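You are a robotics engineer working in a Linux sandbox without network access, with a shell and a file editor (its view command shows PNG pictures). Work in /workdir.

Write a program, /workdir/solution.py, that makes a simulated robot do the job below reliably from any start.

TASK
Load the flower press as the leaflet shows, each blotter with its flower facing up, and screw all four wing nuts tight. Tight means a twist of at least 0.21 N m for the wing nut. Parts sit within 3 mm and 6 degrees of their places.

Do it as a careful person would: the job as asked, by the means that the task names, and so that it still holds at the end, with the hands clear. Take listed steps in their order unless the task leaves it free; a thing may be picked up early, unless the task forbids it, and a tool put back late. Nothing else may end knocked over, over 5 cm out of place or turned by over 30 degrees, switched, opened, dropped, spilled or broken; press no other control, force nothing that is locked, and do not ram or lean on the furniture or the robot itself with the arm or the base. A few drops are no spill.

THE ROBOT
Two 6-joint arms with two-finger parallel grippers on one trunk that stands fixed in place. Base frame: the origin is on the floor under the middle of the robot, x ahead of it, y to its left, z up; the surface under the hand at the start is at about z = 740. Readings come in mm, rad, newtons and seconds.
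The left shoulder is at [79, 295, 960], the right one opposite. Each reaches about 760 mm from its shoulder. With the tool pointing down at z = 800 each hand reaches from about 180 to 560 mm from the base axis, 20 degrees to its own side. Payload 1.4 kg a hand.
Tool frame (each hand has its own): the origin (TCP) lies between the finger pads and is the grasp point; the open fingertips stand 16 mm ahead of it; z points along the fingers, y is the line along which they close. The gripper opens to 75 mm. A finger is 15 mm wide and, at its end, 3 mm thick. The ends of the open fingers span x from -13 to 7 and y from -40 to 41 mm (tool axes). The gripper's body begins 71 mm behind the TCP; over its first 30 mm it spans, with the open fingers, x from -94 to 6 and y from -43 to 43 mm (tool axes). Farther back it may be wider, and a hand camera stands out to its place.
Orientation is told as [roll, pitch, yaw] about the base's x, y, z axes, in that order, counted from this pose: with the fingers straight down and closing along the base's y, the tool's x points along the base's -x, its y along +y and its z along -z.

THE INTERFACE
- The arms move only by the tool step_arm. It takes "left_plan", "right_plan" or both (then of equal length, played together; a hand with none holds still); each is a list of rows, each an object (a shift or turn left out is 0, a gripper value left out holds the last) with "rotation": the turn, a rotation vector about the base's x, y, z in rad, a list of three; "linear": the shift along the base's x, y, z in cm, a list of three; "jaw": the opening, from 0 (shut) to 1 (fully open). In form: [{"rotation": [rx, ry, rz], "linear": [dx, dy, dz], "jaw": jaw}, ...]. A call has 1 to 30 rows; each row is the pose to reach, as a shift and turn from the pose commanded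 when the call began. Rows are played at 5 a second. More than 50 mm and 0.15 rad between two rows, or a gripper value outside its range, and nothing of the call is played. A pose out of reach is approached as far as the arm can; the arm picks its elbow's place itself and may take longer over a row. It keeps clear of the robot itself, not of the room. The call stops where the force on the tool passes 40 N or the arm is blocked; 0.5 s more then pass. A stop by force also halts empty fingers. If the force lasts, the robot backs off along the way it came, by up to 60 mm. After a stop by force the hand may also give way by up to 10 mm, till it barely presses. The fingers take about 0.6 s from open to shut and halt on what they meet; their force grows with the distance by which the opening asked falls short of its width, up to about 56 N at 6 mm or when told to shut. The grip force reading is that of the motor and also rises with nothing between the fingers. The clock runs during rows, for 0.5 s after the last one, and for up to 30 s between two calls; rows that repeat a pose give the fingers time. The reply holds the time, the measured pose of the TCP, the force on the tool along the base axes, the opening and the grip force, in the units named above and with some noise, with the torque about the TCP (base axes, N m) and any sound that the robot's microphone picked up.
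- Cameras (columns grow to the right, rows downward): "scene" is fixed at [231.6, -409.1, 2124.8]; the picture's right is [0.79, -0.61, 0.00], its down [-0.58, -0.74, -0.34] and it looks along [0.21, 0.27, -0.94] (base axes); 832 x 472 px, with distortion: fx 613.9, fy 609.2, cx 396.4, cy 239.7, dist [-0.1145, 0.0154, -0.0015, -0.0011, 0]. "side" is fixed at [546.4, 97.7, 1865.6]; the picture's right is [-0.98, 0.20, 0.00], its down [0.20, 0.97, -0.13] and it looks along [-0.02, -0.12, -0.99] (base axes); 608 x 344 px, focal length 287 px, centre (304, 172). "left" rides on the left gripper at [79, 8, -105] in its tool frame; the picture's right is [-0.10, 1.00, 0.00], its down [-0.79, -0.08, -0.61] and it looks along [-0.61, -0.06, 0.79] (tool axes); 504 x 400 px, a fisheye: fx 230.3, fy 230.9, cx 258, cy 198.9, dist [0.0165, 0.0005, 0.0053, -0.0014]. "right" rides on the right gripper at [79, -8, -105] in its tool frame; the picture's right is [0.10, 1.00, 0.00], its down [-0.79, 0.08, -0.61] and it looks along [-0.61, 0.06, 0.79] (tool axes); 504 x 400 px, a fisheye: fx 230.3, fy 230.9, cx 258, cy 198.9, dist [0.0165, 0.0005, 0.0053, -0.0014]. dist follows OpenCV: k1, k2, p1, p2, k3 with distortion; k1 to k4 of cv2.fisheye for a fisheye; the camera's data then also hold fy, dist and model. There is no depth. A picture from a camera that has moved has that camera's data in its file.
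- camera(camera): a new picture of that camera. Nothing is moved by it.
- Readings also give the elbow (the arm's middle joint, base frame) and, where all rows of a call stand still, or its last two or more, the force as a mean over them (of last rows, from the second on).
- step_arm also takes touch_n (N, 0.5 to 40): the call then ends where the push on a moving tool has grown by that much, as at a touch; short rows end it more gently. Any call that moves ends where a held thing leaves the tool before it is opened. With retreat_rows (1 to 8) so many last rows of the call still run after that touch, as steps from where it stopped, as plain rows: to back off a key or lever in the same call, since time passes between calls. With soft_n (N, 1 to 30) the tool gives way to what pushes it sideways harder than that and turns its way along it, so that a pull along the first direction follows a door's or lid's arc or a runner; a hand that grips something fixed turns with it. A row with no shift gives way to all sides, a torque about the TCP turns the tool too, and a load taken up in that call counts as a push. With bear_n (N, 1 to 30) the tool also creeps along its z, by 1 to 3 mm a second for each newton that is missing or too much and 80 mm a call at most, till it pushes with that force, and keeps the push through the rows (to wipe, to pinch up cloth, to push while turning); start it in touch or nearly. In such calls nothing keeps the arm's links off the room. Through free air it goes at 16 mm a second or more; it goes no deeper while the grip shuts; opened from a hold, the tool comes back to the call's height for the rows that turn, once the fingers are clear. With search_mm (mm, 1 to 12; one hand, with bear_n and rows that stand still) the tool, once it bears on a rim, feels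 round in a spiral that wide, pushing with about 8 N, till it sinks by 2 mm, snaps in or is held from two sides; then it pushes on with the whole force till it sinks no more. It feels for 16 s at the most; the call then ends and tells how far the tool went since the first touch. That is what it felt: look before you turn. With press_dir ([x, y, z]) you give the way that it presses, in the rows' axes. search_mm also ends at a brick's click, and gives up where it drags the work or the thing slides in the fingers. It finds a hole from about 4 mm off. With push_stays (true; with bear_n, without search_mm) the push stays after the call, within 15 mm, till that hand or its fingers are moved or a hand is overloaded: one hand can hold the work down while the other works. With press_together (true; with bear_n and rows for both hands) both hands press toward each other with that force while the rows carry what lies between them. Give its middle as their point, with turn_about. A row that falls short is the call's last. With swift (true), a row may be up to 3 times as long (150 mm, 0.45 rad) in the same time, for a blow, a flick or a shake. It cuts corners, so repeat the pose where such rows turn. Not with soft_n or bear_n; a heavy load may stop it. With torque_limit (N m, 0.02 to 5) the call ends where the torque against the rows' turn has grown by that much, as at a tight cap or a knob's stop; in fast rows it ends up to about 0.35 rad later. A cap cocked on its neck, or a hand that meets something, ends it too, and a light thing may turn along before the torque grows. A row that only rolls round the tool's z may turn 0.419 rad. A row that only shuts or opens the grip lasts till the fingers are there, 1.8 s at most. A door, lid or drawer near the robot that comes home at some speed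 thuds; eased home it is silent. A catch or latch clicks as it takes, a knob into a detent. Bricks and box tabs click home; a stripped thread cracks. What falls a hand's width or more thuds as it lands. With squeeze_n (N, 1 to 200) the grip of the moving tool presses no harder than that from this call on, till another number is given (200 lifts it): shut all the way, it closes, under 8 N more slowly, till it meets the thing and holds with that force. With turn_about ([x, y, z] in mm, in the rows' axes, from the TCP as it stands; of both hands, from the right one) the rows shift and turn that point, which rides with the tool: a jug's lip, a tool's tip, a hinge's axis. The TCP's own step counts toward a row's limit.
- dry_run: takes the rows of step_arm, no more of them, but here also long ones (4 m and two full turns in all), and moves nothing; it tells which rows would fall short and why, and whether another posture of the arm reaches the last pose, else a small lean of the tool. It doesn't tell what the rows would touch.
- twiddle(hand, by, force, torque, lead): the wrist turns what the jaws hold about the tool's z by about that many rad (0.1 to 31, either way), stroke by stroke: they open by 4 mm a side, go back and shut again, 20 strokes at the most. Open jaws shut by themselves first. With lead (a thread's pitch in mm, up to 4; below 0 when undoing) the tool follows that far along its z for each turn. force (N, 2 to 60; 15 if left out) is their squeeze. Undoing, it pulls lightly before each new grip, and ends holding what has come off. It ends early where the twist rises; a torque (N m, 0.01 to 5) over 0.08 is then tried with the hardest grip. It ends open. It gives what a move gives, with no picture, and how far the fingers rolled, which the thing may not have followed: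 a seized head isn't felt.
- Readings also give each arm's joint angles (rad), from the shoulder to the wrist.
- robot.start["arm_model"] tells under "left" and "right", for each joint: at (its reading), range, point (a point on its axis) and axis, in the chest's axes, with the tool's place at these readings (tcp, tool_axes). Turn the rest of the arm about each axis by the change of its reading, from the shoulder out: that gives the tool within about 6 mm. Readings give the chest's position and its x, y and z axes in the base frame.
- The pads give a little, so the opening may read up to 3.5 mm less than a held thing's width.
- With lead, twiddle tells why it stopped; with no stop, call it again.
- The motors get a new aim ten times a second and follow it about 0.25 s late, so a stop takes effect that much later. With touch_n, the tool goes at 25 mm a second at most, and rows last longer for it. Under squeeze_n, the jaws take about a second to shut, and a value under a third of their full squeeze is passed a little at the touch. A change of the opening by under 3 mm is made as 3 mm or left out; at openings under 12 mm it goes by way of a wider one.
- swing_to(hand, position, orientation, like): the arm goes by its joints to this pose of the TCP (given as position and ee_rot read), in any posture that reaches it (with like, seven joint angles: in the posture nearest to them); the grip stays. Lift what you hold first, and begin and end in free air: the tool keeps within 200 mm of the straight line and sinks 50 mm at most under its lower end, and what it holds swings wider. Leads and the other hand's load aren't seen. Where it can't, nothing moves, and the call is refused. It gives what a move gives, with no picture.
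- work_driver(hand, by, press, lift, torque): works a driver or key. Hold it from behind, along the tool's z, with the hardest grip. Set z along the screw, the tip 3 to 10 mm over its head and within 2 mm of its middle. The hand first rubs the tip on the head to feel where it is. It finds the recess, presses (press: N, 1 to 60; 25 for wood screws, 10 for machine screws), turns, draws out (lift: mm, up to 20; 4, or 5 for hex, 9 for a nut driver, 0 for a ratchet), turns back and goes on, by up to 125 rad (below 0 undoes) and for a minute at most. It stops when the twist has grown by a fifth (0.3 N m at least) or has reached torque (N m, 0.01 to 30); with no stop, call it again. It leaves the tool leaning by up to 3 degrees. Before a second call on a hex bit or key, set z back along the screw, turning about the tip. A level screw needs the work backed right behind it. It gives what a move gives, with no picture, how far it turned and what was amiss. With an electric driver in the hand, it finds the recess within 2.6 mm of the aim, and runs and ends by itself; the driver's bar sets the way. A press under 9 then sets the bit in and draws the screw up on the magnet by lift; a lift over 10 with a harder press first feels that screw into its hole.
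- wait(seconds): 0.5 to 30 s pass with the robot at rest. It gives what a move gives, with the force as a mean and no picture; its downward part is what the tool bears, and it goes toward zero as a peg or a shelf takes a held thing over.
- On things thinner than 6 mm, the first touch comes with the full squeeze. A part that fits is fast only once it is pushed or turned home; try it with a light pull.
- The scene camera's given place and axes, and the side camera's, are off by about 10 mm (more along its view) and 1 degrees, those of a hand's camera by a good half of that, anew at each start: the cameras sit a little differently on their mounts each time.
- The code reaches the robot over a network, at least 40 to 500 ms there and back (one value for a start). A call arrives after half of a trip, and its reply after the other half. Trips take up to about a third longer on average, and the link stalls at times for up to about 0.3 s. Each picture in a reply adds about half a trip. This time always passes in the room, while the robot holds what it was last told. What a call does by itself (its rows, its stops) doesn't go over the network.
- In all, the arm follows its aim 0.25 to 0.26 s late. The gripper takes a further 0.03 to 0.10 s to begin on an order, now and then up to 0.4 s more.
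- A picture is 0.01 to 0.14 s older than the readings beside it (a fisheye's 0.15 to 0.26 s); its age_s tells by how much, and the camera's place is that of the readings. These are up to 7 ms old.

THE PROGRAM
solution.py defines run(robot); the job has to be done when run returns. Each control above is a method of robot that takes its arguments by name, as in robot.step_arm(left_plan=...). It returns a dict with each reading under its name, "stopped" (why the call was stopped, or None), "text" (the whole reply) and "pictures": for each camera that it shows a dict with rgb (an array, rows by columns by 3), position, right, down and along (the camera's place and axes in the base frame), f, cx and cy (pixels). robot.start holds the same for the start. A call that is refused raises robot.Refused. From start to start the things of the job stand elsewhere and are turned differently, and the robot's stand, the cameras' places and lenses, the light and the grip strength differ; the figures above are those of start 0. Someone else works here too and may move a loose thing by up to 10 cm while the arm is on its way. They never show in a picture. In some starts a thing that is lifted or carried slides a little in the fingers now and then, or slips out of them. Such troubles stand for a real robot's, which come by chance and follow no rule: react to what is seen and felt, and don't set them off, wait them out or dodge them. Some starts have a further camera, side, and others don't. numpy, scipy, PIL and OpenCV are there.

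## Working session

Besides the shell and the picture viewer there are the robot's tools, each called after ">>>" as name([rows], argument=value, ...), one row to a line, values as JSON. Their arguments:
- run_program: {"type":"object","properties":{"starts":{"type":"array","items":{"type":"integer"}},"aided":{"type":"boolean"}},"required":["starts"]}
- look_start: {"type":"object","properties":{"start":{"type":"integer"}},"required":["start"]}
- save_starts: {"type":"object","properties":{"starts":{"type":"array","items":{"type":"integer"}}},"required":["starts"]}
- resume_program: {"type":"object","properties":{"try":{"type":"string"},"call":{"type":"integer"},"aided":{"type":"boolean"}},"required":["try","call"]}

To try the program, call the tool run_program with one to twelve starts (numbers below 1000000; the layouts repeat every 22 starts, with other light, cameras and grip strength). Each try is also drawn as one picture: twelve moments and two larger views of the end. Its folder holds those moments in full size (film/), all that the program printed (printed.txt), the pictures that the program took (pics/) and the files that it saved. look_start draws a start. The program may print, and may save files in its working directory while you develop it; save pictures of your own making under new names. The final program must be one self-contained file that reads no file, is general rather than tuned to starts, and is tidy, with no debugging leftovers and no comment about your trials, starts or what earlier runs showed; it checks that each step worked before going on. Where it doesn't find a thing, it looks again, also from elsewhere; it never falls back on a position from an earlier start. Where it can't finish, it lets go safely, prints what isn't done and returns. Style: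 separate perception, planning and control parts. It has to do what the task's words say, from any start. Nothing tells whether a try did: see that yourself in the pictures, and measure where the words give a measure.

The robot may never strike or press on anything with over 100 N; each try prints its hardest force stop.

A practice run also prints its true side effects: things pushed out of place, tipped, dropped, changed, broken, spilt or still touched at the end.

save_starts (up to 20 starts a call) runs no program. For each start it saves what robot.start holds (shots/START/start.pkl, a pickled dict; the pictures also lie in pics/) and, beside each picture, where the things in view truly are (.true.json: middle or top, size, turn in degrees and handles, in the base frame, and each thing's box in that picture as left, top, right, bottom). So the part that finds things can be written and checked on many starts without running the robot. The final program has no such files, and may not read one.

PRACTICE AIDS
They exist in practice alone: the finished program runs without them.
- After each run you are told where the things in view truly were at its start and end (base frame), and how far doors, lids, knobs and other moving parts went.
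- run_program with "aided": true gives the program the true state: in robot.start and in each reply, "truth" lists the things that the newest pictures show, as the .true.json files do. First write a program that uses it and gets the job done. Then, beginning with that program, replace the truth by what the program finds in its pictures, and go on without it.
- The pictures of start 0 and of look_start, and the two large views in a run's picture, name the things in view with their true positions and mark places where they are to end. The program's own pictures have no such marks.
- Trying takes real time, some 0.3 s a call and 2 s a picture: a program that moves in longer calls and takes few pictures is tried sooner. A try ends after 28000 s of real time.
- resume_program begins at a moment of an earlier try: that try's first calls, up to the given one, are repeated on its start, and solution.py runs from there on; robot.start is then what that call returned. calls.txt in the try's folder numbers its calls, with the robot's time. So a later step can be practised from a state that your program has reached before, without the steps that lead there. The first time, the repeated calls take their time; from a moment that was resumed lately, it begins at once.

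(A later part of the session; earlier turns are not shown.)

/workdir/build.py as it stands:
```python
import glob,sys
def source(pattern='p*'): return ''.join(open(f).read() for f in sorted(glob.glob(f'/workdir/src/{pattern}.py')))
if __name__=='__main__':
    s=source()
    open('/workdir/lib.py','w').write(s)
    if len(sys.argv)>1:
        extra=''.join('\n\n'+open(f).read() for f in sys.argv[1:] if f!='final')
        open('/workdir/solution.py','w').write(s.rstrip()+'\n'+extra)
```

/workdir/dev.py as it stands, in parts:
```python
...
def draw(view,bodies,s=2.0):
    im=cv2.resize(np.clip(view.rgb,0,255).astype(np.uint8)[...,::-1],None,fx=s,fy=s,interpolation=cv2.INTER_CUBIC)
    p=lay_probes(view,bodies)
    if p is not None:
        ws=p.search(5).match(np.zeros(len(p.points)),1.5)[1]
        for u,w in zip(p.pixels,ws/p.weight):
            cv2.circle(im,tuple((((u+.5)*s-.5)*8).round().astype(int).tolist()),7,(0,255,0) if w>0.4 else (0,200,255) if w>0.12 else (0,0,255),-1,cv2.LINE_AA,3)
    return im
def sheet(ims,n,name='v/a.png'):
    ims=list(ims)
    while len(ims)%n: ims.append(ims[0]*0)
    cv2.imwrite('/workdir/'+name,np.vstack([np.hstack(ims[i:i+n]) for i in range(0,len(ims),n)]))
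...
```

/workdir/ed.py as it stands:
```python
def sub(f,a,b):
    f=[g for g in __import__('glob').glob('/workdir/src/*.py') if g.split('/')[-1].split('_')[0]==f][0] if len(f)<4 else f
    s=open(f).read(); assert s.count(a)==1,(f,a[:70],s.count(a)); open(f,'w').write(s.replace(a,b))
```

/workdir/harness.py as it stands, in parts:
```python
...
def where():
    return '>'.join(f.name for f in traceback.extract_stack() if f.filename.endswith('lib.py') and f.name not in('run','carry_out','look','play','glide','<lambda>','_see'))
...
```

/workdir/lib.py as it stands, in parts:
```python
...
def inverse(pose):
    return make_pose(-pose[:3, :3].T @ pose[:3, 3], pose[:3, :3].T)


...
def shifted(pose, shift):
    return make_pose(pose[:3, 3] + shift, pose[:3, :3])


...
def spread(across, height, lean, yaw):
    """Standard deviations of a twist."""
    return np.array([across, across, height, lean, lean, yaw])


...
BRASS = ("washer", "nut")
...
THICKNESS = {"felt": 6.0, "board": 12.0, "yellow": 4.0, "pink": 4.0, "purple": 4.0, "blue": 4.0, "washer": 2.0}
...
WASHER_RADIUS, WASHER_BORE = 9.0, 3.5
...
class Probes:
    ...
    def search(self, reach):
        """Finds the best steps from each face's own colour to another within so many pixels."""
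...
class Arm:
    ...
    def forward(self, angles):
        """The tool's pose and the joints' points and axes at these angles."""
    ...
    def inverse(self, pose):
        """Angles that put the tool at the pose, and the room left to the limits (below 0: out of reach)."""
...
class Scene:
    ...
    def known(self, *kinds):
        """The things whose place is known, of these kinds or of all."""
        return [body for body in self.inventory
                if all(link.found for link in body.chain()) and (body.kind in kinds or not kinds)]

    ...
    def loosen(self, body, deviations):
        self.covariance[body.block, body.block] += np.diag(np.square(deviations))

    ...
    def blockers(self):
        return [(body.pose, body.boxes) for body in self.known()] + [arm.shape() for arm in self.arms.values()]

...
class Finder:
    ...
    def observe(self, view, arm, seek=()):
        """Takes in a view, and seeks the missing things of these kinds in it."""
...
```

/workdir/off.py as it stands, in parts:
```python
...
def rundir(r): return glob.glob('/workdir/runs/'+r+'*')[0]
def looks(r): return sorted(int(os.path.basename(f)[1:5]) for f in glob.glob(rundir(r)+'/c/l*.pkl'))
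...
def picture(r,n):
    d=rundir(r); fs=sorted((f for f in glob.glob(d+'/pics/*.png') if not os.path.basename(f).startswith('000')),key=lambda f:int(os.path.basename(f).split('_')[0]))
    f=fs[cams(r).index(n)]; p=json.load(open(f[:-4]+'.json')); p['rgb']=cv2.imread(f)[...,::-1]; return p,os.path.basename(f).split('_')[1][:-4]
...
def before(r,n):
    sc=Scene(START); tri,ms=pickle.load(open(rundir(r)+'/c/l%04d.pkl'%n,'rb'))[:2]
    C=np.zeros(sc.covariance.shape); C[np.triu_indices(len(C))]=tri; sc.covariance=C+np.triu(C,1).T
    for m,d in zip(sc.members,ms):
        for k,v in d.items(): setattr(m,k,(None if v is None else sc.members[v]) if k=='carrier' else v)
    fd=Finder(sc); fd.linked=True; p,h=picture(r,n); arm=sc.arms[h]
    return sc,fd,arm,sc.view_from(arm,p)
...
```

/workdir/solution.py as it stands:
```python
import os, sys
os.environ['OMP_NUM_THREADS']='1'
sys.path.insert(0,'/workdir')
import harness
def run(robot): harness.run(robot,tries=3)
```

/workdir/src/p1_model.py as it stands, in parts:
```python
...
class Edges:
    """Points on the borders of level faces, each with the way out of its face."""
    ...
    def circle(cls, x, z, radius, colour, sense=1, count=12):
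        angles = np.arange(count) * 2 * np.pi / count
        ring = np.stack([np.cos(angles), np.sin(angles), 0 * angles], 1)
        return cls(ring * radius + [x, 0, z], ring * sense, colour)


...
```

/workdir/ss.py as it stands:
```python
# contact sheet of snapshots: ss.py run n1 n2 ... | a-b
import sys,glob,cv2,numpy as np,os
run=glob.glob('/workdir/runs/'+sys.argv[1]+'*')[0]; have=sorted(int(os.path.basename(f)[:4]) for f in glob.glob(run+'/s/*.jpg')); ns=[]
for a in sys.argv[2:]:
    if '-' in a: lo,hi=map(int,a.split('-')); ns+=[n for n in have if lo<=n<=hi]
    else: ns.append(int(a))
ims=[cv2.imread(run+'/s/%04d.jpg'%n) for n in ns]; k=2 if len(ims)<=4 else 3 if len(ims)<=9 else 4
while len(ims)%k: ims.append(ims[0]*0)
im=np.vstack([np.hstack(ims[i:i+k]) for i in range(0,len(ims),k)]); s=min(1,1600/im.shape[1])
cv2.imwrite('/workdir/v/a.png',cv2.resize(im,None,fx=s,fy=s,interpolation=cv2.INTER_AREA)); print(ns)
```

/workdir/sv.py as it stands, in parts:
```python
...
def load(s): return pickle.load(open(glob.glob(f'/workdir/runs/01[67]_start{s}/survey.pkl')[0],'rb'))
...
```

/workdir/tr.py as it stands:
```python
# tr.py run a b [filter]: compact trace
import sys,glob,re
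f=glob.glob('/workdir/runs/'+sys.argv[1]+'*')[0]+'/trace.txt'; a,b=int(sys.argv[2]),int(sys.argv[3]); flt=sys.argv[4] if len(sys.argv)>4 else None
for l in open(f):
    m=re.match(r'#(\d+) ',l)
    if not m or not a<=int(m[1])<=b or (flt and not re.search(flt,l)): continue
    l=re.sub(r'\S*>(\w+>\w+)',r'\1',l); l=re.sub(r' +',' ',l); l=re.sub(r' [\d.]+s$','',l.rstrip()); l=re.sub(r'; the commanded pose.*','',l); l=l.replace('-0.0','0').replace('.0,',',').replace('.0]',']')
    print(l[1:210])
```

```bash
cd /workdir && python tr.py 024_start1 361 396 'look|SET|PICK'; python tr.py 024_start1 410 427 'look|SET|PICK'; python tr.py 024_start20 340 356 'look|SET'; python tr.py 024_start8 301 319 | cut -c1-150;  python ss.py 024_start1 368-396
```

```text
361 look l thread>_let_slide | bas0.57 boa0.46 nut0.36 inn0.4/0.0 A68
361 PICK washer [507,80,754] lean0 L pitch0.18 along0 depth5.0 slack13 width17.6 padx0.0 head0.00
363 look l pick>check | bas0.78 nut0.42 nut0.32 inn0.1/0.1 A69N
365 look l pick>check | bas0.80 nut0.46 was0.46 inn0.5/0.1 A66
368 look l _load>pick | bas0.88 nut0.47 nut0.38 was0.25 inn0.2/0.0 A61
371 look l pick>_check_grip | bas0.86 was0.57 nut0.48 nut0.46 nut0.42 was0.44 | held [-0.6,-0.2,11.3] inn0.4/0.0 A63W
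373 look l thread>gaps | bas0.60 blu0.49 pur0.39 boa0.41 was0.33 was0.41 was0.27 | held [-0.4,-0.3,11.4] rel [-55.4,44.5,103.6] lean0 true [-56.8,44,104] tilt0 inn1.5/0.1 A62w
375 look l thread>gaps | bas0.58 blu0.46 pur0.47 boa0.32 was0.48 was0.42 was0.30 | held [-0.3,-0.3,11.4] rel [-56.5,44.8,78.6] lean0 true [-56.8,44,79] tilt1 inn0.3/0.1 A61w
377 look l thread>gaps | bas0.55 blu0.48 boa0.22 was0.52 was0.36 was0.37 | held [-0.3,-0.4,11.4] rel [-57.6,44.1,71.5] lean0 true [-58.8,44,72] tilt1 inn0.2/0.0 A59W
379 look l thread>gaps | bas0.55 pur0.33 boa0.15 was0.21 was0.33 was0.30 | held [-0.3,-0.3,11.4] rel [-57.7,43.8,62] lean0 true [-58.8,43,62] tilt3 inn0.1/0.1 A56w
380 look l thread>gaps | bas0.57 boa0.16 was0.27 was0.34 was0.30 | held [-0.3,-0.3,11.3] rel [-57.7,43.8,62] lean0 true [-58.8,43,62] tilt3 inn0.0/0.0 A58w
380 SETBACK the washer isn't where it should be thread>gaps
383 look l _set_down>put_down | bas0.74 was0.39 | held [-0.4,-0.3,11.3] inn1.2/0.1 A69w
391 mv l 12 [271.7,81.3,835] w74.5 F [0,0,1] T0.04 travel>move
392 look l inspect>look_at | bas0.70 was0.39 inn1.5/0.2 A71
393 mv l 21 [270.7,84.7,831.5] w74.5 F [0,0,0] T0.00 travel>move
394 look l inspect>look_at | bas0.52 inn1.2/0.3 A63
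395 mv l 14 [270.3,81.2,833] w74.5 F [-0,0,0] T01 travel>move
396 look l inspect>look_at | bas0.56 inn0.9/0.1 A66
396 SETBACK there is no way to take the washer _load>_set_aside
410 look r pick>_check_grip | bas0.49 nut0.45 was0.44 | held [-1.5,0,11.8] inn0.2/0.0 A65w
412 look r thread>gaps | bas0.61 blu0.23 pur0.14 was0.44 was0.42 | held [-1.4,0.1,11.9] rel [-57.9,45.5,104.9] lean0 true [-57.8,45,104] tilt1 inn0.9/0.2 A64w
414 look r thread>gaps | bas0.60 blu0.29 pur0.14 boa0.47 was0.33 was0.43 | held [-1.4,0.1,11.9] rel [-58.2,43.5,81] lean0 true [-57.8,43,80] tilt1 inn0.2/0.1 A61w
416 look r thread>gaps | bas0.59 blu0.27 pur0.16 boa0.35 was0.41 was0.40 | held [-1.4,0.1,11.9] rel [-58.3,42.3,70.1] lean1 true [-57.7,41,69] tilt1 inn0.1/0.0 A61w
418 look r thread>gaps | bas0.56 blu0.24 pur0.18 boa0.39 was0.33 was0.34 | held [-1.5,0.1,11.9] rel [-56.5,44.8,72] lean0 true [-56.8,44,71] tilt1 inn0.5/0.0 A58w
420 look r thread>gaps | bas0.58 blu0.22 pur0.17 boa0.39 was0.33 was0.33 | held [-1.5,0.2,11.9] rel [-56.7,44.8,72.2] lean0 true [-56.8,44,71] tilt1 inn0.4/0.0 A59w
422 look r thread>gaps | bas0.56 blu0.26 pur0.18 boa0.30 was0.34 was0.33 | held [-1.5,0.2,11.9] rel [-59,45.1,71.8] lean0 true [-58.8,44,70] tilt1 inn0.5/0.0 A58w
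424 look r thread>gaps | bas0.56 blu0.25 pur0.14 boa0.28 was0.34 was0.34 | held [-1.5,0.2,11.9] rel [-59,44.5,72.2] lean0 true [-58.8,44,71] tilt1 inn0.1/0.1 A58w
426 look r thread>gaps | bas0.57 blu0.23 pur0.13 boa0.28 was0.18 was0.34 | held [-1.5,0.2,11.9] rel [-58.1,44,61.8] lean0 true [-57.8,43,60] tilt2 inn0.5/0.0 A58w
427 look r thread>gaps | bas0.57 blu0.24 pur0.14 boa0.26 was0.15 was0.34 | held [-1.5,0.2,11.9] rel [-58,44,61.8] lean0 true [-57.8,43,60] tilt2 inn0.1/0.0 A57w
427 SETBACK the washer isn't where it should be thread>gaps
341 look l _load>pick | bas0.68 nut0.38 inn0.5/0.0 A71WW
344 look l pick>_check_grip | bas0.60 was0.47 nut0.44 was0.40 | held [-0.6,0,10.6] inn0.1/0.0 A70w
346 look l thread>gaps | bas0.63 fel0.02 was0.35 was0.37 nut0.41 | held [-0.6,0,10.6] rel [-57.4,44.7,102.7] lean0 true [-57.2,45,102] tilt1 inn0.5/0.0 A62w
348 look l thread>gaps | bas0.64 fel0.07 boa0.44 was0.27 was0.36 nut0.44 | held [-0.7,0,10.5] rel [-57.3,45.2,78.3] lean0 true [-57.2,45,77] tilt0 inn0.2/0.1 A62w
350 look l thread>gaps | bas0.59 fel0.04 boa0.33 was0.44 was0.35 was0.41 nut0.36 | held [-0.7,0,10.6] rel [-57.7,45.3,72] lean0 true [-57.2,45,71] tilt0 inn0.3/0.1 A59w
352 look l thread>gaps | bas0.58 fel0.07 boa0.33 was0.45 was0.29 was0.40 nut0.42 | held [-0.7,0,10.6] rel [-58,43.7,70.7] lean0 true [-58.2,44,70] tilt1 inn0.2/0.1 A59w
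354 look l thread>gaps | bas0.58 fel0.04 boa0.29 was0.44 was0.24 was0.23 nut0.44 | held [-0.8,-0.1,10.6] rel [-58.2,43.6,61.9] lean0 true [-58.2,44,61] tilt1 inn0.6/0.0 A58w
355 look l thread>gaps | bas0.60 fel0.04 boa0.30 was0.47 was0.25 was0.25 nut0.44 | held [-0.8,-0.1,10.6] rel [-58.2,43.5,61.9] lean0 true [-58.2,44,61] tilt1 inn0.1/0.0 A59w
355 SETBACK the washer isn't where it should be thread>gaps
301 look r thread>_let_slide | bas0.66 fel0.12 pin0.27 was0.43 inn1.1/0.1 A68
301 STEP put the left board on t=529
301 PICK board [532,178,759] lean0 L pitch0.06 along0 depth9.5 slack13 width46.0 padx0.0 head00
302 mv r 21 [319.6,-377.4,927.8] w57.4 F [1,-1,0] T02 travel>move
303 mv l 19 [543.7,171.8,804] w57.7 F [1,-0,1] T01 travel>move
304 look l pick>check | bas0.90 nut0.24 was0.31 was0.39 inn2.2/0.1 A69BB
305 mv l 8 [547,171.9,788.6] w57.7 F [-12,3,0] T01 pick>descend
305 desc l from 5 miss [-0.1,1.8,-10,0.3,-0.2,0] used [2.7,1.1,16] lag [2.5,-1.1,25.9]
306 look l pick>check | nut0.24 was0.32 was0.33 inn0.5/0.1 A68bB
307 mv l 8 [546.9,171.1,773.8] w57.7 F [-3,0,-0] T0.02 settle>descend
307 desc l from 6 miss [-0.4,1.2,-8.5,0.3,-0.1,0] used [2.5,-1.1,16] lag [3,-2,24.5]
308 mv l 9 [548.4,170.1,773] w57.7 F [-0,0,-0] T01 settle>descend
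308 desc l from -8 miss [1.1,0.1,-9.4,-0.1,-0.1,-0.2] used [2.8,-1.6,16] lag [1.7,-1.9,25.2]
309 mv l 9 [545.5,170.2,769.7] w57.7 F [-0,0,-0] T0.02 settle>descend
309 desc l from -9 miss [-1.7,0.4,-12.5,0,0.3,-0.2] used [2.1,-1.8,16] lag [3.8,-1.9,28.6]
310 mv l 9 [548.6,169.5,771.9] w57.7 F [1,-0,1] T02 settle>descend
310 desc l from -12 miss [1.2,-0.4,-10.6,-0.1,-0.2,-0.1] used [3.2,-1.9,16] lag [1.8,-1.6,26.4]
311 mv l 9 [547.5,169.4,763.7] w57.7 F [-4,2,2] T0.00 settle>descend
311 desc l from 3 miss [0.3,-0.4,-4.7,-0.1,-0.3,-0.1] used [2.3,-1.7,16] lag [2.1,-1.1,20.7]
312 mv l 9 [547.3,169.9,763.6] w57.7 F [-1,0,2] T0.04 settle>descend
312 desc l from -5 miss [0.1,-0.2,-4.7,-0.1,0.2,-0.1] used [2.2,-1.3,16] lag [2.1,-1.4,20.7]
313 mv l 9 [545.4,169.8,763.8] w57.7 F [2,-0,3] T02 settle>descend
313 desc l from -5 miss [-1.6,0,-4.4,0,0.4,-0.1] used [2.1,-1.4,16] lag [3.9,-1.1,20.5]
314 mv l 9 [547.7,169.7,764] w57.7 F [2,-1,2] T0.00 settle>descend
314 desc l from -4 miss [0.4,-0.4,-4.6,-0.1,-0.2,0] used [3.2,-1.2,16] lag [2.5,-1.1,20.4]
315 look l _load>pick | boa0.47 nut0.28 was0.29 inn0.8/0.1 A65bb
316 mv l 9 [548.9,169.7,764.1] w57.7 F [5,-0,3] T03 settle>descend
316 desc l from -5 miss [1.1,-1.2,-4.4,-0.1,-0.3,0.1] used [2.8,-1.1,16] lag [1.7,-0.1,20.3]
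317 mv l 9 [547.2,170.3,763.8] w57.7 F [3,-1,3] T04 settle>descend
317 desc l from -4 miss [-0.6,-0.5,-4.5,0.1,0.1,0.2] used [2.1,-0.5,16] lag [2.7,0.1,20.5]
318 mv l 9 [545.2,171.7,763.6] w57.7 F [2,-1,2] T0.01 settle>descend
318 desc l from -4 miss [-2.6,0.2,-4.5,0.1,0.6,-0.1] used [2.5,-0.1,16] lag [5,-1,20.7]
319 mv l 9 [550.2,170.8,763.9] w57.7 F [-2,1,2] T01 settle>descend
319 desc l from -4 miss [2.1,-0.6,-4.7,0,-0.4,-0.1] used [4,-0.7,16] lag [1.6,0,20.4]
319 SETBACK the fingers don't get round the board _load>pick
[368, 371, 373, 375, 377, 379, 380, 383, 392, 394, 396]
```

View /workdir/v/a.png

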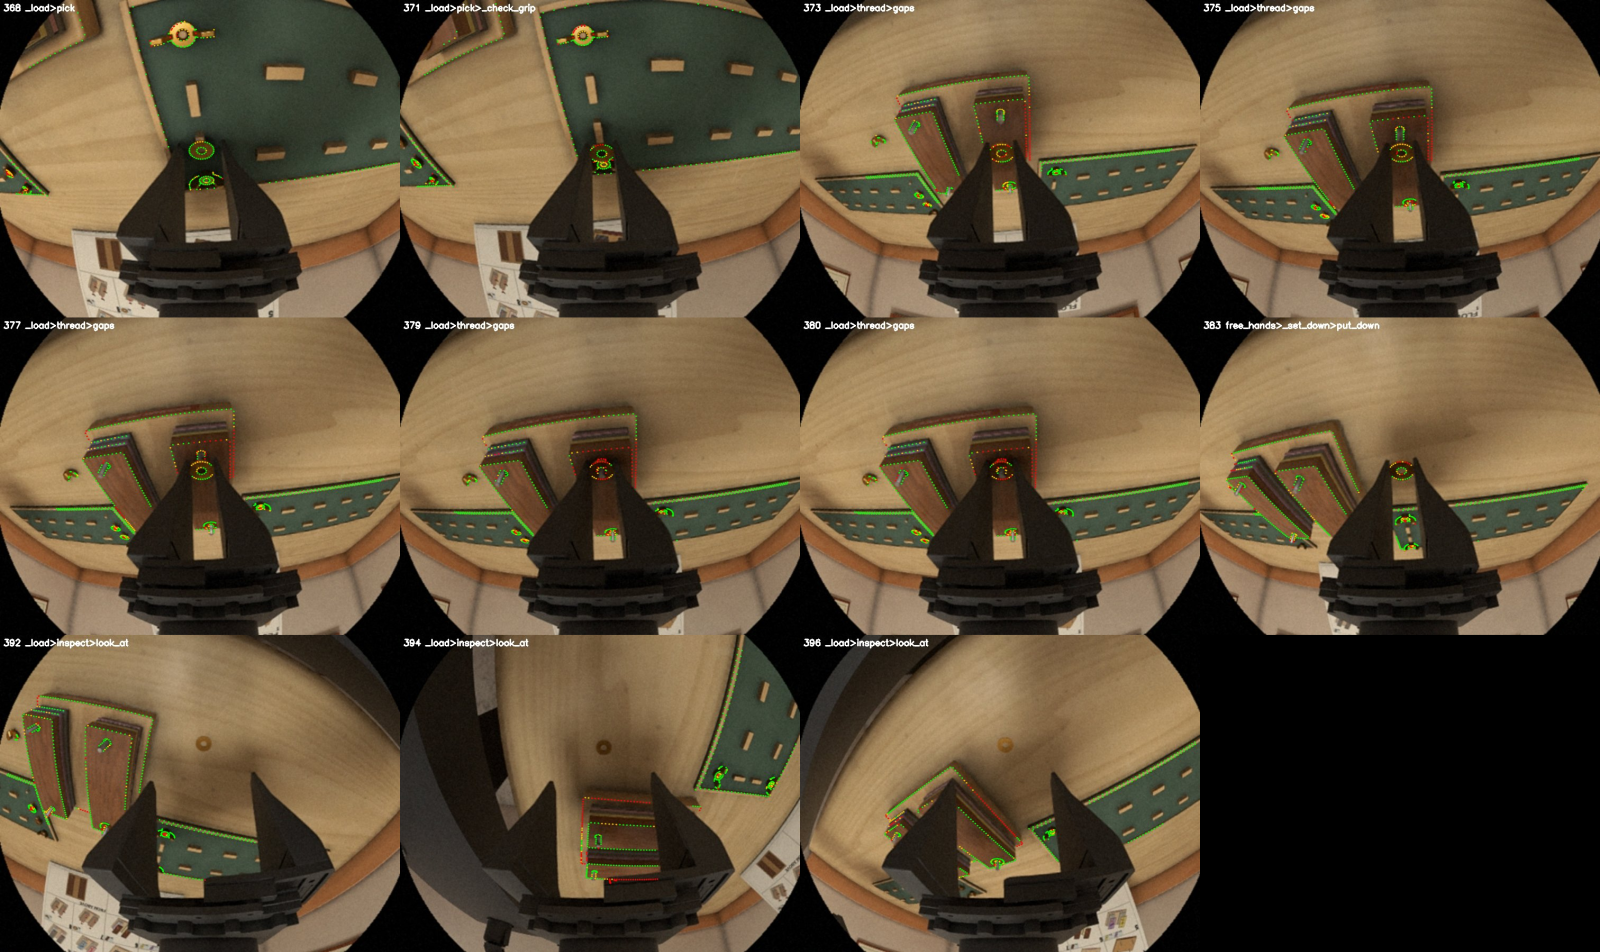

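```bash
cd /workdir && cat > h1.py <<'E'
from off import *
import re
for s in (7,8,20,1):
  for hand in 'lr':
    D=[];pos=None
    for l in open(f'runs/024_start{s}/trace.txt'):
        m=re.search(r'mv %s \d+ \[(.*?)\] w([\d.]+)'%hand,l)
        if m: pos=eval(m[1])
        m=re.search(r'desc %s from (\S+) .*lag \[(.*)\]'%hand,l)
        if m and float(m[1])>10: lg=eval(m[2]); D.append((np.hypot(pos[0]-60,pos[1]-(300 if hand=='l' else -300)),lg[2],np.hypot(*lg[:2])))
    D=np.array(D); print(s,hand,' '.join('%d:%.0f±%.0f/%.0f'%(a,D[k,1].mean(),D[k,1].std(),D[k,2].mean()) for a in range(240,600,30) for k in [(D[:,0]>=a)&(D[:,0]<a+30)] if k.any()))
ims=[]
for r,ns in (('024_start1',(365,368,371,373,375,379,412,426)),('024_start20',(341,346,352,354)),('024_start7',(336,340,342,344,346,365,372,400))):
  for n in ns:
    if n not in looks(r): n=min(looks(r),key=lambda k:abs(k-n))
    p,h=picture(r,n); ims.append(cv2.resize((np.clip(p['rgb'][150:230,215:295,::-1]/255.,0,1)**.6*255).astype(np.uint8),None,fx=3.5,fy=3.5,interpolation=cv2.INTER_CUBIC))
sheet(ims,5)
E
python h1.py
```

```text
7 l 330:-2±1/1 360:-3±3/1 390:-3±1/2 420:-5±4/1 450:-3±1/2 480:-3±1/1 510:-3±1/1 540:0±3/1 570:-4±1/2
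7 r 300:-2±2/2 330:-3±2/2 360:-2±1/2 390:-3±2/2 420:-2±1/1 450:-1±2/1 480:0±3/2 510:-2±1/2
8 l 360:-2±1/2 390:-2±0/3 450:-4±5/2 480:-3±1/1 510:-2±3/2
8 r 360:-2±0/2 420:-3±1/2 450:-4±0/3 480:-2±2/2
20 l 240:-3±1/2 300:-2±2/1 330:-2±1/1 390:-3±1/1 420:-3±1/1 450:-3±1/1 480:-2±3/1 510:-2±2/1
20 r 390:-2±0/1 420:-3±0/1 450:-2±1/1 480:-3±0/1 540:-0±3/1
1 l 300:-1±0/2 360:-4±1/3 390:-2±0/1 420:-3±2/1 450:-4±2/1 480:-5±1/2
1 r 330:-2±1/1 360:-4±0/1 390:-2±0/1 420:-3±1/1 450:-1±2/1 480:-1±2/0
```

View /workdir/v/a.png

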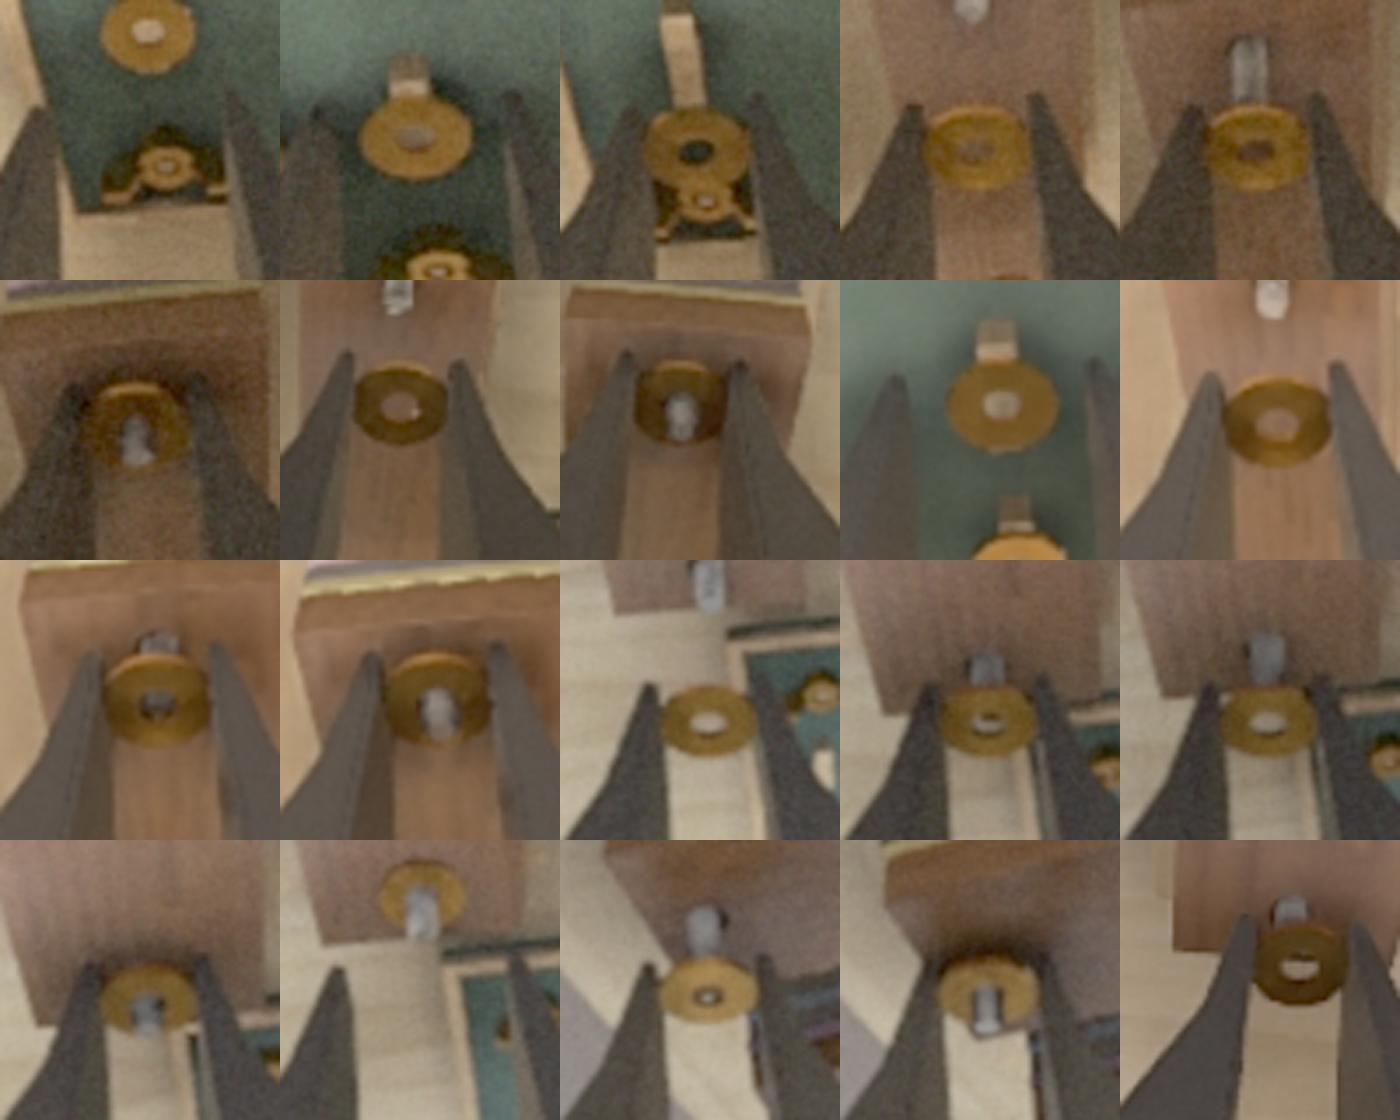

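```bash
cd /workdir && cat > h2.py <<'E'
from off import *
for n,lag in ((304,[0,0,26]),(306,[2.5,-1.1,25.9]),(315,[2.5,-1.1,20.4])):
    sc,fd,arm,v=before('024_start8',n); Rd=arm.forward(arm.angles)[0]; q,room=arm.inverse(shifted(Rd,lag)); print(n,Rd[:3,3],arm.angles,'cmd',q,room,'off',arm.errors[0]*1e3)
print(arm.limits.T,arm.straight,np.abs(arm.links))
for r in ('024_start8','024_start7','024_start1','024_start20'):
    Q=[]
    for n in looks(r):
        ms=pickle.load(open(rundir(r)+'/c/l%04d.pkl'%n,'rb'))[1]; Q+=[np.r_[ms[k]['angles'],n] for k in (0,1)]
    Q=np.array(Q); print(r,'min',Q.min(0)[:6],'max',Q.max(0)[:6],Q[Q[:,2].argmin()])
E
python h2.py; sed -n '303,305p' runs/024_start8/calls.txt | cut -c1-300; ls runs/024_start8
```

```text
304 [543.7 171.8 804. ] [0.25 1.09 0.85 1.04 1.62 0.27] cmd [0.25 1.08 0.78 1.13 1.62 0.27] 0.09199247741566609 off [-11.17  12.39 -23.97  97.23 -26.33 -29.46]
306 [547.  171.9 788.6] [0.25 1.14 0.82 1.03 1.62 0.26] cmd [0.25 1.14 0.71 1.14 1.62 0.26] 0.07199659985708223 off [-11.19  12.46 -24.01  97.24 -26.12 -29.39]
315 [547.7 169.7 764. ] [0.25 1.18 0.85 0.96 1.61 0.27] cmd [0.25 1.17 0.78 1.04 1.61 0.27] 0.0933484115540034 off [-11.39  13.63 -24.45  97.48 -25.96 -29.13]
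[[-2.58 -1.54  0.03 -1.54  0.03 -2.06]
 [ 3.02  2.06  3.05  1.54  3.11  2.06]] [-0.    0.07  1.81  1.25  1.57 -0.  ] [ 45.54 264.03 252.31  73.97]
024_start8 min [-0.52  0.09  0.49  0.58  1.54 -0.52] max [0.94 1.24 2.01 1.47 1.71 0.95] [ 0.61  1.02  0.49  1.47  1.59  0.25 27.  ]
024_start7 min [-0.61  0.09  0.49  0.39  1.31 -2.02] max [1.01 1.2  2.14 1.52 1.93 1.99] [ 0.5   1.15  0.49  1.52  1.58  0.6  39.  ]
024_start1 min [-0.61  0.08  0.57  0.49  1.51 -0.61] max [1.   1.19 2.18 1.44 1.66 1.04] [ 0.47  1.11  0.57  1.41  1.62  0.48 57.  ]
024_start20 min [-0.59 -0.    0.54  0.02  1.52 -0.63] max [1.15 1.2  2.47 1.44 2.07 1.  ] [  1.15   1.16   0.54   1.18   2.06   0.99 114.  ]
303 539.3 s step_arm
304 539.4 s camera
305 542.4 s step_arm
c
calls.txt
film
film.png
pics
printed.txt
s
solution.py
trace.txt
truth.jsonl
```

```bash
cd /workdir && python tr.py 024_start8 204 232 | cut -c1-160; python tr.py 024_start7 730 774 'look|SET|stir'; python ss.py 024_start7 744-772
```

```text
204 look l thread>_let_slide | bas0.66 inn1.2/0.1 A69
204 STEP put the right felt on t=362
204 PICK felt [532,441,756] lean0 L pitch0.06 along0 depth6.5 slack13 width46.0 padx0.0 head00
205 mv l 26 [538.6,444.1,829] w60.0 F [2,0,0] T01 travel>move
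206 look l pick>check | was0.42 nut0.43 was0.48 inn5.4/0.2 A71
207 mv l 7 [548,447.8,801.6] w60.0 F [-2,-1,-0] T0.01 pick>descend
207 desc l from 28 miss [-2.2,0.3,0.3,0.2,0.1,0.2] used [0.1,1.4,-3] lag [2.4,1,-3.3]
208 look l pick>check | boa0.35 was0.23 nut0.37 was0.16 inn1.5/0.1 A50
209 mv l 8 [553.6,449.4,786] w60.0 F [-1,-1,0] T0.02 settle>descend
209 desc l from 17 miss [2.5,0.6,1,0.2,-0.2,-0.3] used [2.4,1,-3.3] lag [-0.3,0.5,-4.5]
210 mv l 7 [552.6,449.6,770.9] w60.0 F [-0,0,1] T0.02 settle>descend
210 desc l from 15 miss [1.7,0.7,-0.1,0.2,-0.1,-0.1] used [0.8,0.7,-4] lag [-0.9,0.1,-4]
211 look l _load>pick | boa0.29 was0.21 nut0.35 inn0.4/0.0 A52
212 mv l 2 [551.5,449.4,768.9] w38.6 F [-12,-4,1] T03 pick>set_opening
213 mv l 11 [551.6,448.8,799.1] w9.0 F [-13,-3,0] T0.06 _load>pick !! stopped in row 11 (left hand): the held thing left the tool
213 SETBACK the left hand stopped: stopped in row 11 (left hand): the held thing left the tool
214 mv l 9 [550.9,447.6,845.4] w0.0 F [-2,-2,-0] T0.03 _set_down>shift
215 mv l 6 [546.6,447.5,820] w0.0 F [-3,-1,0] T02 free_hands>_withdraw
216 mv l 2 [546.9,447.4,818.2] w9.9 F [2,1,0] T03 _withdraw>set_opening
217 mv l 8 [552.9,448.4,867.8] w9.9 F [-4,-1,1] T0.03 _withdraw>shift
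218 mv l 8 [524.2,441.5,902.6] w74.5 F [4,0,1] T05 travel>move
219 look l find>look_at | nut0.37 nut0.42 inn1.2/0.1 A54
220 mv l 8 [510.2,482,907] w74.5 F [-0,-0,0] T01 travel>move
221 look l find>look_at | inn0.8/0.1 A64
222 mv l 11 [520.5,364.2,898.9] w74.5 F [2,0,-0] T02 travel>move
223 look l find>look_at +felt[530,442,756] | nut0.47 inn0.4/0.1 A73F
223 PICK felt [530,442,756] lean0 L pitch0.12 along0 depth6.2 slack13 width46.0 padx0.0 head01
224 mv l 10 [541.8,446,807.9] w58.6 F [0,0,1] T0.02 travel>move
225 look l pick>check | boa0.46 was0.25 nut0.36 was0.23 inn1.5/0.1 A55
226 mv l 7 [539.1,450,773] w58.6 F [0,-0,0] T0.03 pick>descend
226 desc l from 7 miss [-3.4,0.2,-28.2,0.3,-0.1,0.2] used [-0.2,0.3,-4] lag [3.3,0,24]
227 look l pick>check | boa0.28 was0.24 nut0.33 inn1.2/0.1 A50
228 mv l 10 [541.7,450.2,774.2] w58.6 F [-3,-1,1] T0.00 settle>descend
228 desc l from -12 miss [0,-0.1,-10.5,-0.1,0.1,0.2] used [3.3,0,16] lag [3.2,0,26.4]
229 mv l 9 [541,450.1,775.5] w58.6 F [1,-0,-0] T0.05 settle>descend
229 desc l from -11 miss [-0.7,-0.2,-9.3,-0.1,0.1,0.2] used [3.2,0,16] lag [3.8,0.1,25.2]
230 mv l 9 [542.5,450.8,777] w58.6 F [-2,-0,1] T0.05 settle>descend
230 desc l from -9 miss [0.7,0.6,-7.9,0,-0.1,-0.2] used [3.6,0.1,16] lag [2.7,-0.5,23.8]
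231 mv l 9 [539.3,449.8,773.5] w58.6 F [1,1,0] T0.01 settle>descend
231 desc l from -8 miss [-2.4,-0.4,-11.2,-0.1,0.3,-0.2] used [3.1,-0.3,16] lag [5.5,0.1,27.3]
232 mv l 9 [542.7,450.5,768.8] w58.6 F [-0,-0,4] T0.02 settle>descend
232 desc l from 6 miss [0.7,0.5,0.9,0.1,-0.1,0.1] used [4.5,-0.1,16] lag [3.6,-0.3,15.1]
732 look r pick>check | inn3.0/0.1 A82
734 look r pick>check | inn0.2/0.1 A82
737 look r _load>pick | inn0.4/0.0 A75
740 look r pick>_check_grip | nut0.76 | held [1.1,0.1,13.7] inn0.4/0.0 A80
743 look r thread>gaps | bas0.60 nut0.46 nut0.71 was0.37 nut0.42 | held [1.1,0,13.6] inn1.5/0.1 A63
745 look r thread>gaps | bas0.57 nut0.45 nut0.78 was0.49 nut0.25 | held [1.1,0,13.5] rel [-60.2,-43.7,85.5] lean0 true [57.8,43.1,63] tilt0 inn0.6/0.1 A62
747 look r thread>gaps | bas0.57 was0.50 nut0.48 nut0.79 was0.46 | held [1.2,0,13.4] rel [-59.4,-43.9,77.9] lean0 true [57.8,43.1,63] tilt0 inn0.3/0.0 A63
749 look r thread>gaps | bas0.57 nut0.85 was0.43 nut0.27 | held [1.3,0,13.3] rel [-57.1,-43.5,80.1] lean0 true [57.8,43.1,63] tilt0 inn0.3/0.1 A63
751 look r thread>gaps | bas0.55 was0.49 nut0.47 nut0.29 was0.45 nut0.29 | held [1.3,0,13.3] rel [-52.9,-39,73.3] lean1 true [57.8,43.1,63] tilt0 inn0.3/0.1 A54n
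752 mv r 22 [278.8,-47.6,816.4] w30.8 F [0,-0,0] T02 thread>stir
753 look r thread>gaps | bas0.54 boa0.49 nut0.48 nut0.28 was0.47 nut0.31 | held [1.3,0,13.4] rel [-52.9,-38.4,70.1] lean1 true [57.8,43.1,63] tilt0 inn0.3/0.0 A53n
757 look r thread>_let_slide | bas0.49 nut0.47 was0.40 nut0.33 nut0.07 inn0.5/0.0 A52
758 look r thread>_let_slide | bas0.49 nut0.48 was0.41 nut0.36 nut0.07 inn0.1/0.2 A52
758 SETBACK the nut isn't where it should be thread>_let_slide
762 mv r 9 [273.4,-52.7,877.1] w75.0 F [2,3,-0] T0.05 travel>move
763 look r find>look_at +nut[296,9,767] | bas0.48 boa0.32 was0.30 nut0.47 was0.34 inn1.3/0.1 A55N
764 mv r 22 [300.9,-375.4,927.6] w75.0 F [1,0,1] T05 travel>move
765 mv l 20 [292.2,5.2,855.4] w75.0 F [0,0,0] T03 travel>move
766 look l inspect>look_at | bas0.59 was0.18 nut0.36 inn1.0/0.3 A63
767 mv l 19 [290.7,3.3,856] w75.0 F [-0,1,0] T0.02 travel>move
768 look l inspect>look_at | bas0.50 fel0.04 boa0.43 nut0.35 inn0.8/0.2 A54
769 mv l 12 [291.1,3.8,856.2] w75.0 F [-0,-0,-0] T04 travel>move
770 look l inspect>look_at | bas0.51 fel0.10 nut0.44 was0.19 nut0.46 inn0.8/0.2 A56
770 SETBACK there is no way to take the nut _load>_set_aside
771 mv l 4 [289.9,5.1,872.3] w75.0 F [1,-0,-1] T03 travel>move
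772 look l find>look_at +nut[296,8,768] | bas0.50 fel0.05 boa0.44 nut0.40 was0.22 nut0.47 inn0.4/0.1 A55N
772 SETBACK there is no way to take the nut _load>_set_aside
[745, 747, 749, 751, 753, 757, 758, 763, 766, 768, 770, 772]
```

View /workdir/v/a.png

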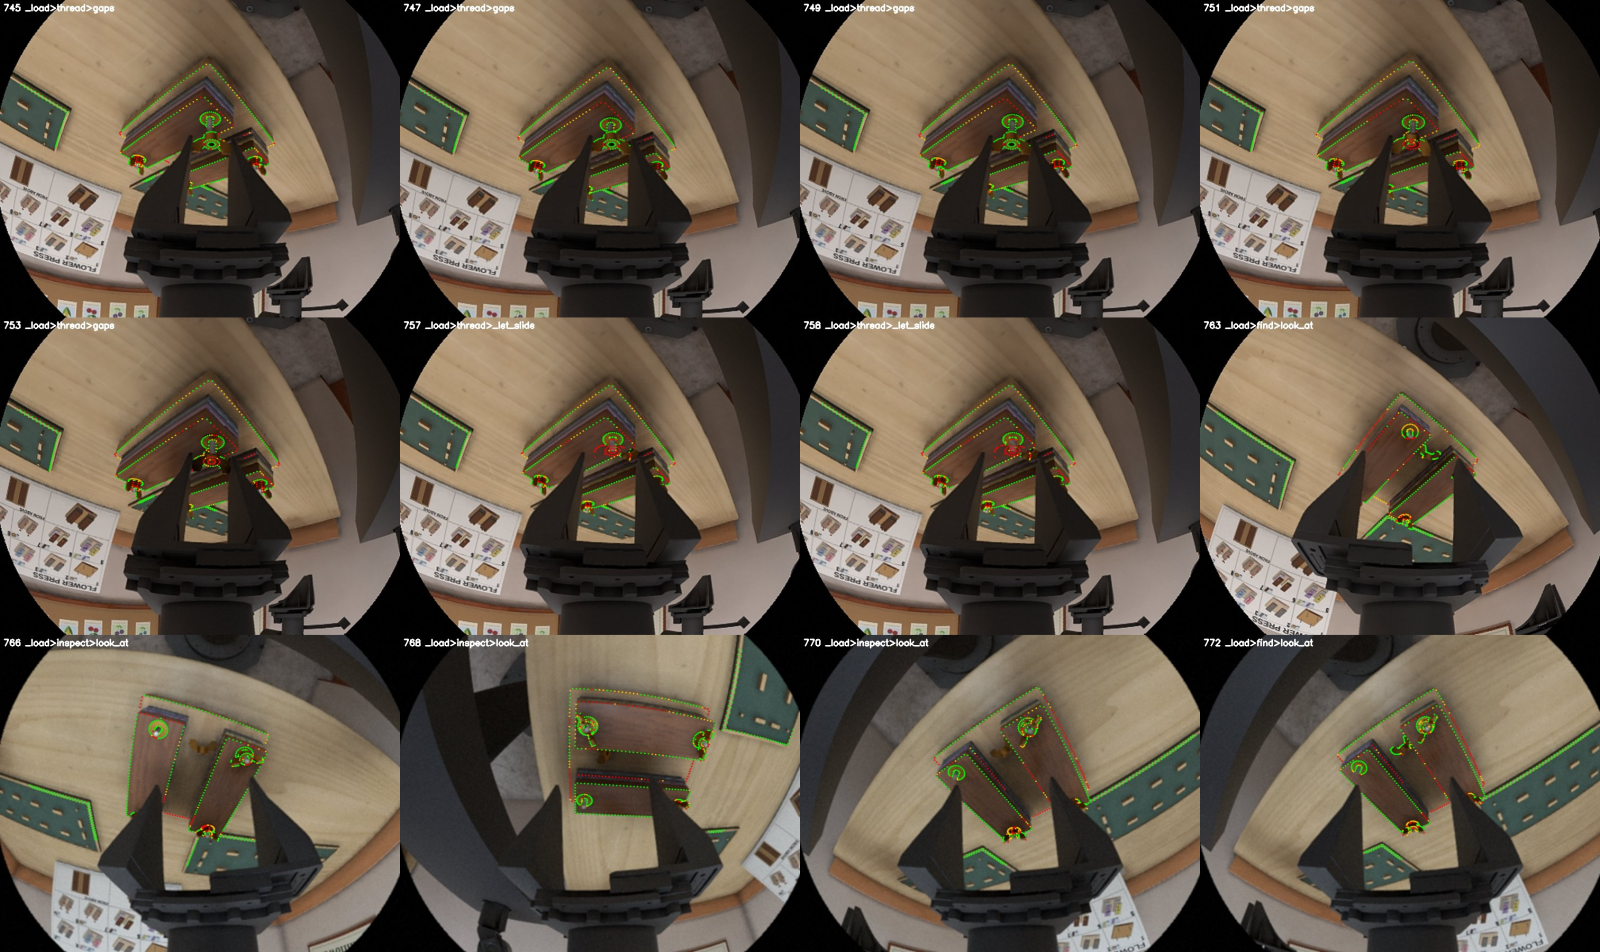

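```bash
cd /workdir && cat > h3.py <<'E'
from off import *
import re
ims=[]; out=[]
for r,ns in (('024_start1',(365,368,371,373,375,377,379,412,416,426)),('024_start20',(341,346,350,352,354)),('024_start7',(336,340,342,344,346,365,372,400,447,449,451,453,455,745,749))):
  o=[]
  for n in ns:
    n=min(looks(r),key=lambda k:abs(k-n))
    sc,fd,arm,v=before(r,n); b=min(sc.known(*BRASS),key=lambda b:np.linalg.norm(b.position-arm.position))
    if b.carrier is arm: sc.loosen(b,spread(.4,.4,.01,.01))
    fd.observe(v,arm); loc=inverse(sc.base.pose)@b.pose
    o.append('%d %s%.2f %s'%(n,b.kind[0],b.support,'%.1f,%.1f,%.0f'%tuple(loc[:3,3]) if b.carrier else ''))
    v.blockers=sc.blockers(); v.rgb0=v.rgb; im=draw(v,[b],3.); ims.append((np.clip(im[450:690,645:885]/255.,0,1)**.6*255).astype(np.uint8))
  print(r,' | '.join(o))
sheet(ims,6)
E
OMP_NUM_THREADS=1 python h3.py
cat > e1.py <<'E'
from ed import sub
sub('p2','''        slope = np.linalg.norm(profile[:, 6:-4] - profile[:, 4:-6], axis=2)
        inside, outside = (profile[:, :-10] + profile[:, 2:-8]) / 2, (profile[:, 8:-2] + profile[:, 10:]) / 2
        contrast = np.linalg.norm(inside - outside, axis=2) / (np.linalg.norm(inside + outside, axis=2) / 2 + 60)
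''','''        inside, outside = (profile[:, :-10] + profile[:, 2:-8]) / 2, (profile[:, 8:-2] + profile[:, 10:]) / 2
        slope = self._size(profile[:, 6:-4] - profile[:, 4:-6])
        contrast = self._size(inside - outside) / (np.linalg.norm(inside + outside, axis=2) / 2 + 60)
''')
sub('p2','''    def search(self, reach):''','''    def _size(self, steps):
        """How large steps in colour are. Round brass, which may be as dark as what lies behind it, the hue counts most."""
        red, green, blue = self.view.table_colour
        plain, hue = np.linalg.norm(steps, axis=2), steps @ [blue / red / 2, blue / green / 2, -1.0]
        return np.where(self.colours[:, None] == "nut", np.hypot(0.5 * plain, 2.5 * hue), plain)

    def search(self, reach):''')
sub('p2','''        keep = toward @ normal > 0.25
        if edges.needs_wall:
            keep &= (toward * outward).sum(1) > 0.3
''','''        keep, facing = toward @ normal > 0.25, (toward * outward).sum(1)
        if edges.needs_wall:
            keep &= facing > 0.3
        if body.kind == "washer":
            points -= THICKNESS["washer"] * normal * (facing > 0)[:, None]
''')
sub('p1','''Edges.circle(0, z, WASHER_RADIUS, "brass", count=32), Edges.circle(0, z, WASHER_BORE, "brass", -1)''','''Edges.circle(0, z, WASHER_RADIUS, "nut", count=32), Edges.circle(0, z, WASHER_BORE, "nut", -1)''')
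E
python e1.py; python build.py; sed -i 's/^    if b.carrier is arm/    b.boxes,b.edges=shape_of(b.kind)\n    if b.carrier is arm/' h3.py; OMP_NUM_THREADS=1 python h3.py
```

```text
024_start1 365 w0.70  | 368 w0.73  | 371 w0.57 169.3,124.6,39 | 373 w0.39 -55.7,44.5,103 | 375 w0.48 -56.6,44.7,79 | 377 w0.52 -57.6,44.1,71 | 379 w0.22 -57.9,43.8,62 | 412 w0.43 -57.9,45.5,105 | 416 w0.41 -58.3,42.3,70 | 426 w0.17 -58.1,44.0,62
024_start20 341 w0.60  | 346 w0.37 -57.4,44.7,103 | 350 w0.43 -57.8,45.2,72 | 352 w0.42 -58.1,43.6,71 | 354 w0.24 -58.2,43.6,62
024_start7 336 w0.73 57.5,42.9,101 | 340 w0.56 56.6,43.9,71 | 342 w0.65 59.0,43.7,73 | 344 w0.58 58.0,44.4,61 | 347 w0.63 58.1,44.2,55 | 364 w0.81 -58.8,42.9,71 | 372 w0.72 -58.5,44.5,61 | 399 w0.29 58.2,-42.6,72 | 446 n0.51 145.1,77.2,39 | 448 n0.57 58.1,45.0,106 | 450 n0.61 58.5,44.8,86 | 452 n0.56 56.2,44.9,77 | 454 n0.53 58.2,43.5,79 | 745 n0.78 -60.2,-43.7,85 | 749 n0.85 -57.1,-43.5,80
024_start1 365 w0.90  | 368 w0.80  | 371 w0.70 169.5,124.7,40 | 373 w0.82 -55.4,44.6,103 | 375 w0.74 -56.3,44.9,79 | 377 w0.79 -57.5,43.9,71 | 379 w0.67 -57.6,43.8,62 | 412 w0.91 -57.9,45.5,105 | 416 w0.85 -58.3,42.4,70 | 426 w0.72 -58.2,44.0,62
024_start20 341 w0.89  | 346 w0.89 -57.3,44.6,103 | 350 w0.90 -57.8,45.2,72 | 352 w0.90 -58.1,43.6,71 | 354 w0.79 -58.3,43.6,62
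024_start7 336 w0.95 58.1,42.8,102 | 340 w0.89 56.7,43.9,71 | 342 w0.90 59.4,43.7,73 | 344 w0.71 58.1,44.4,61 | 347 w0.75 58.0,44.0,55 | 364 w0.83 -58.8,42.8,71 | 372 w0.71 -58.6,44.4,61 | 399 w0.78 58.4,-42.6,72 | 446 n0.57 145.3,77.1,39 | 448 n0.58 57.9,45.1,106 | 450 n0.59 58.2,44.8,86 | 452 n0.57 56.1,44.9,77 | 454 n0.59 58.1,43.5,79 | 745 n0.79 -60.0,-43.9,85 | 749 n0.83 -57.0,-43.5,80
```

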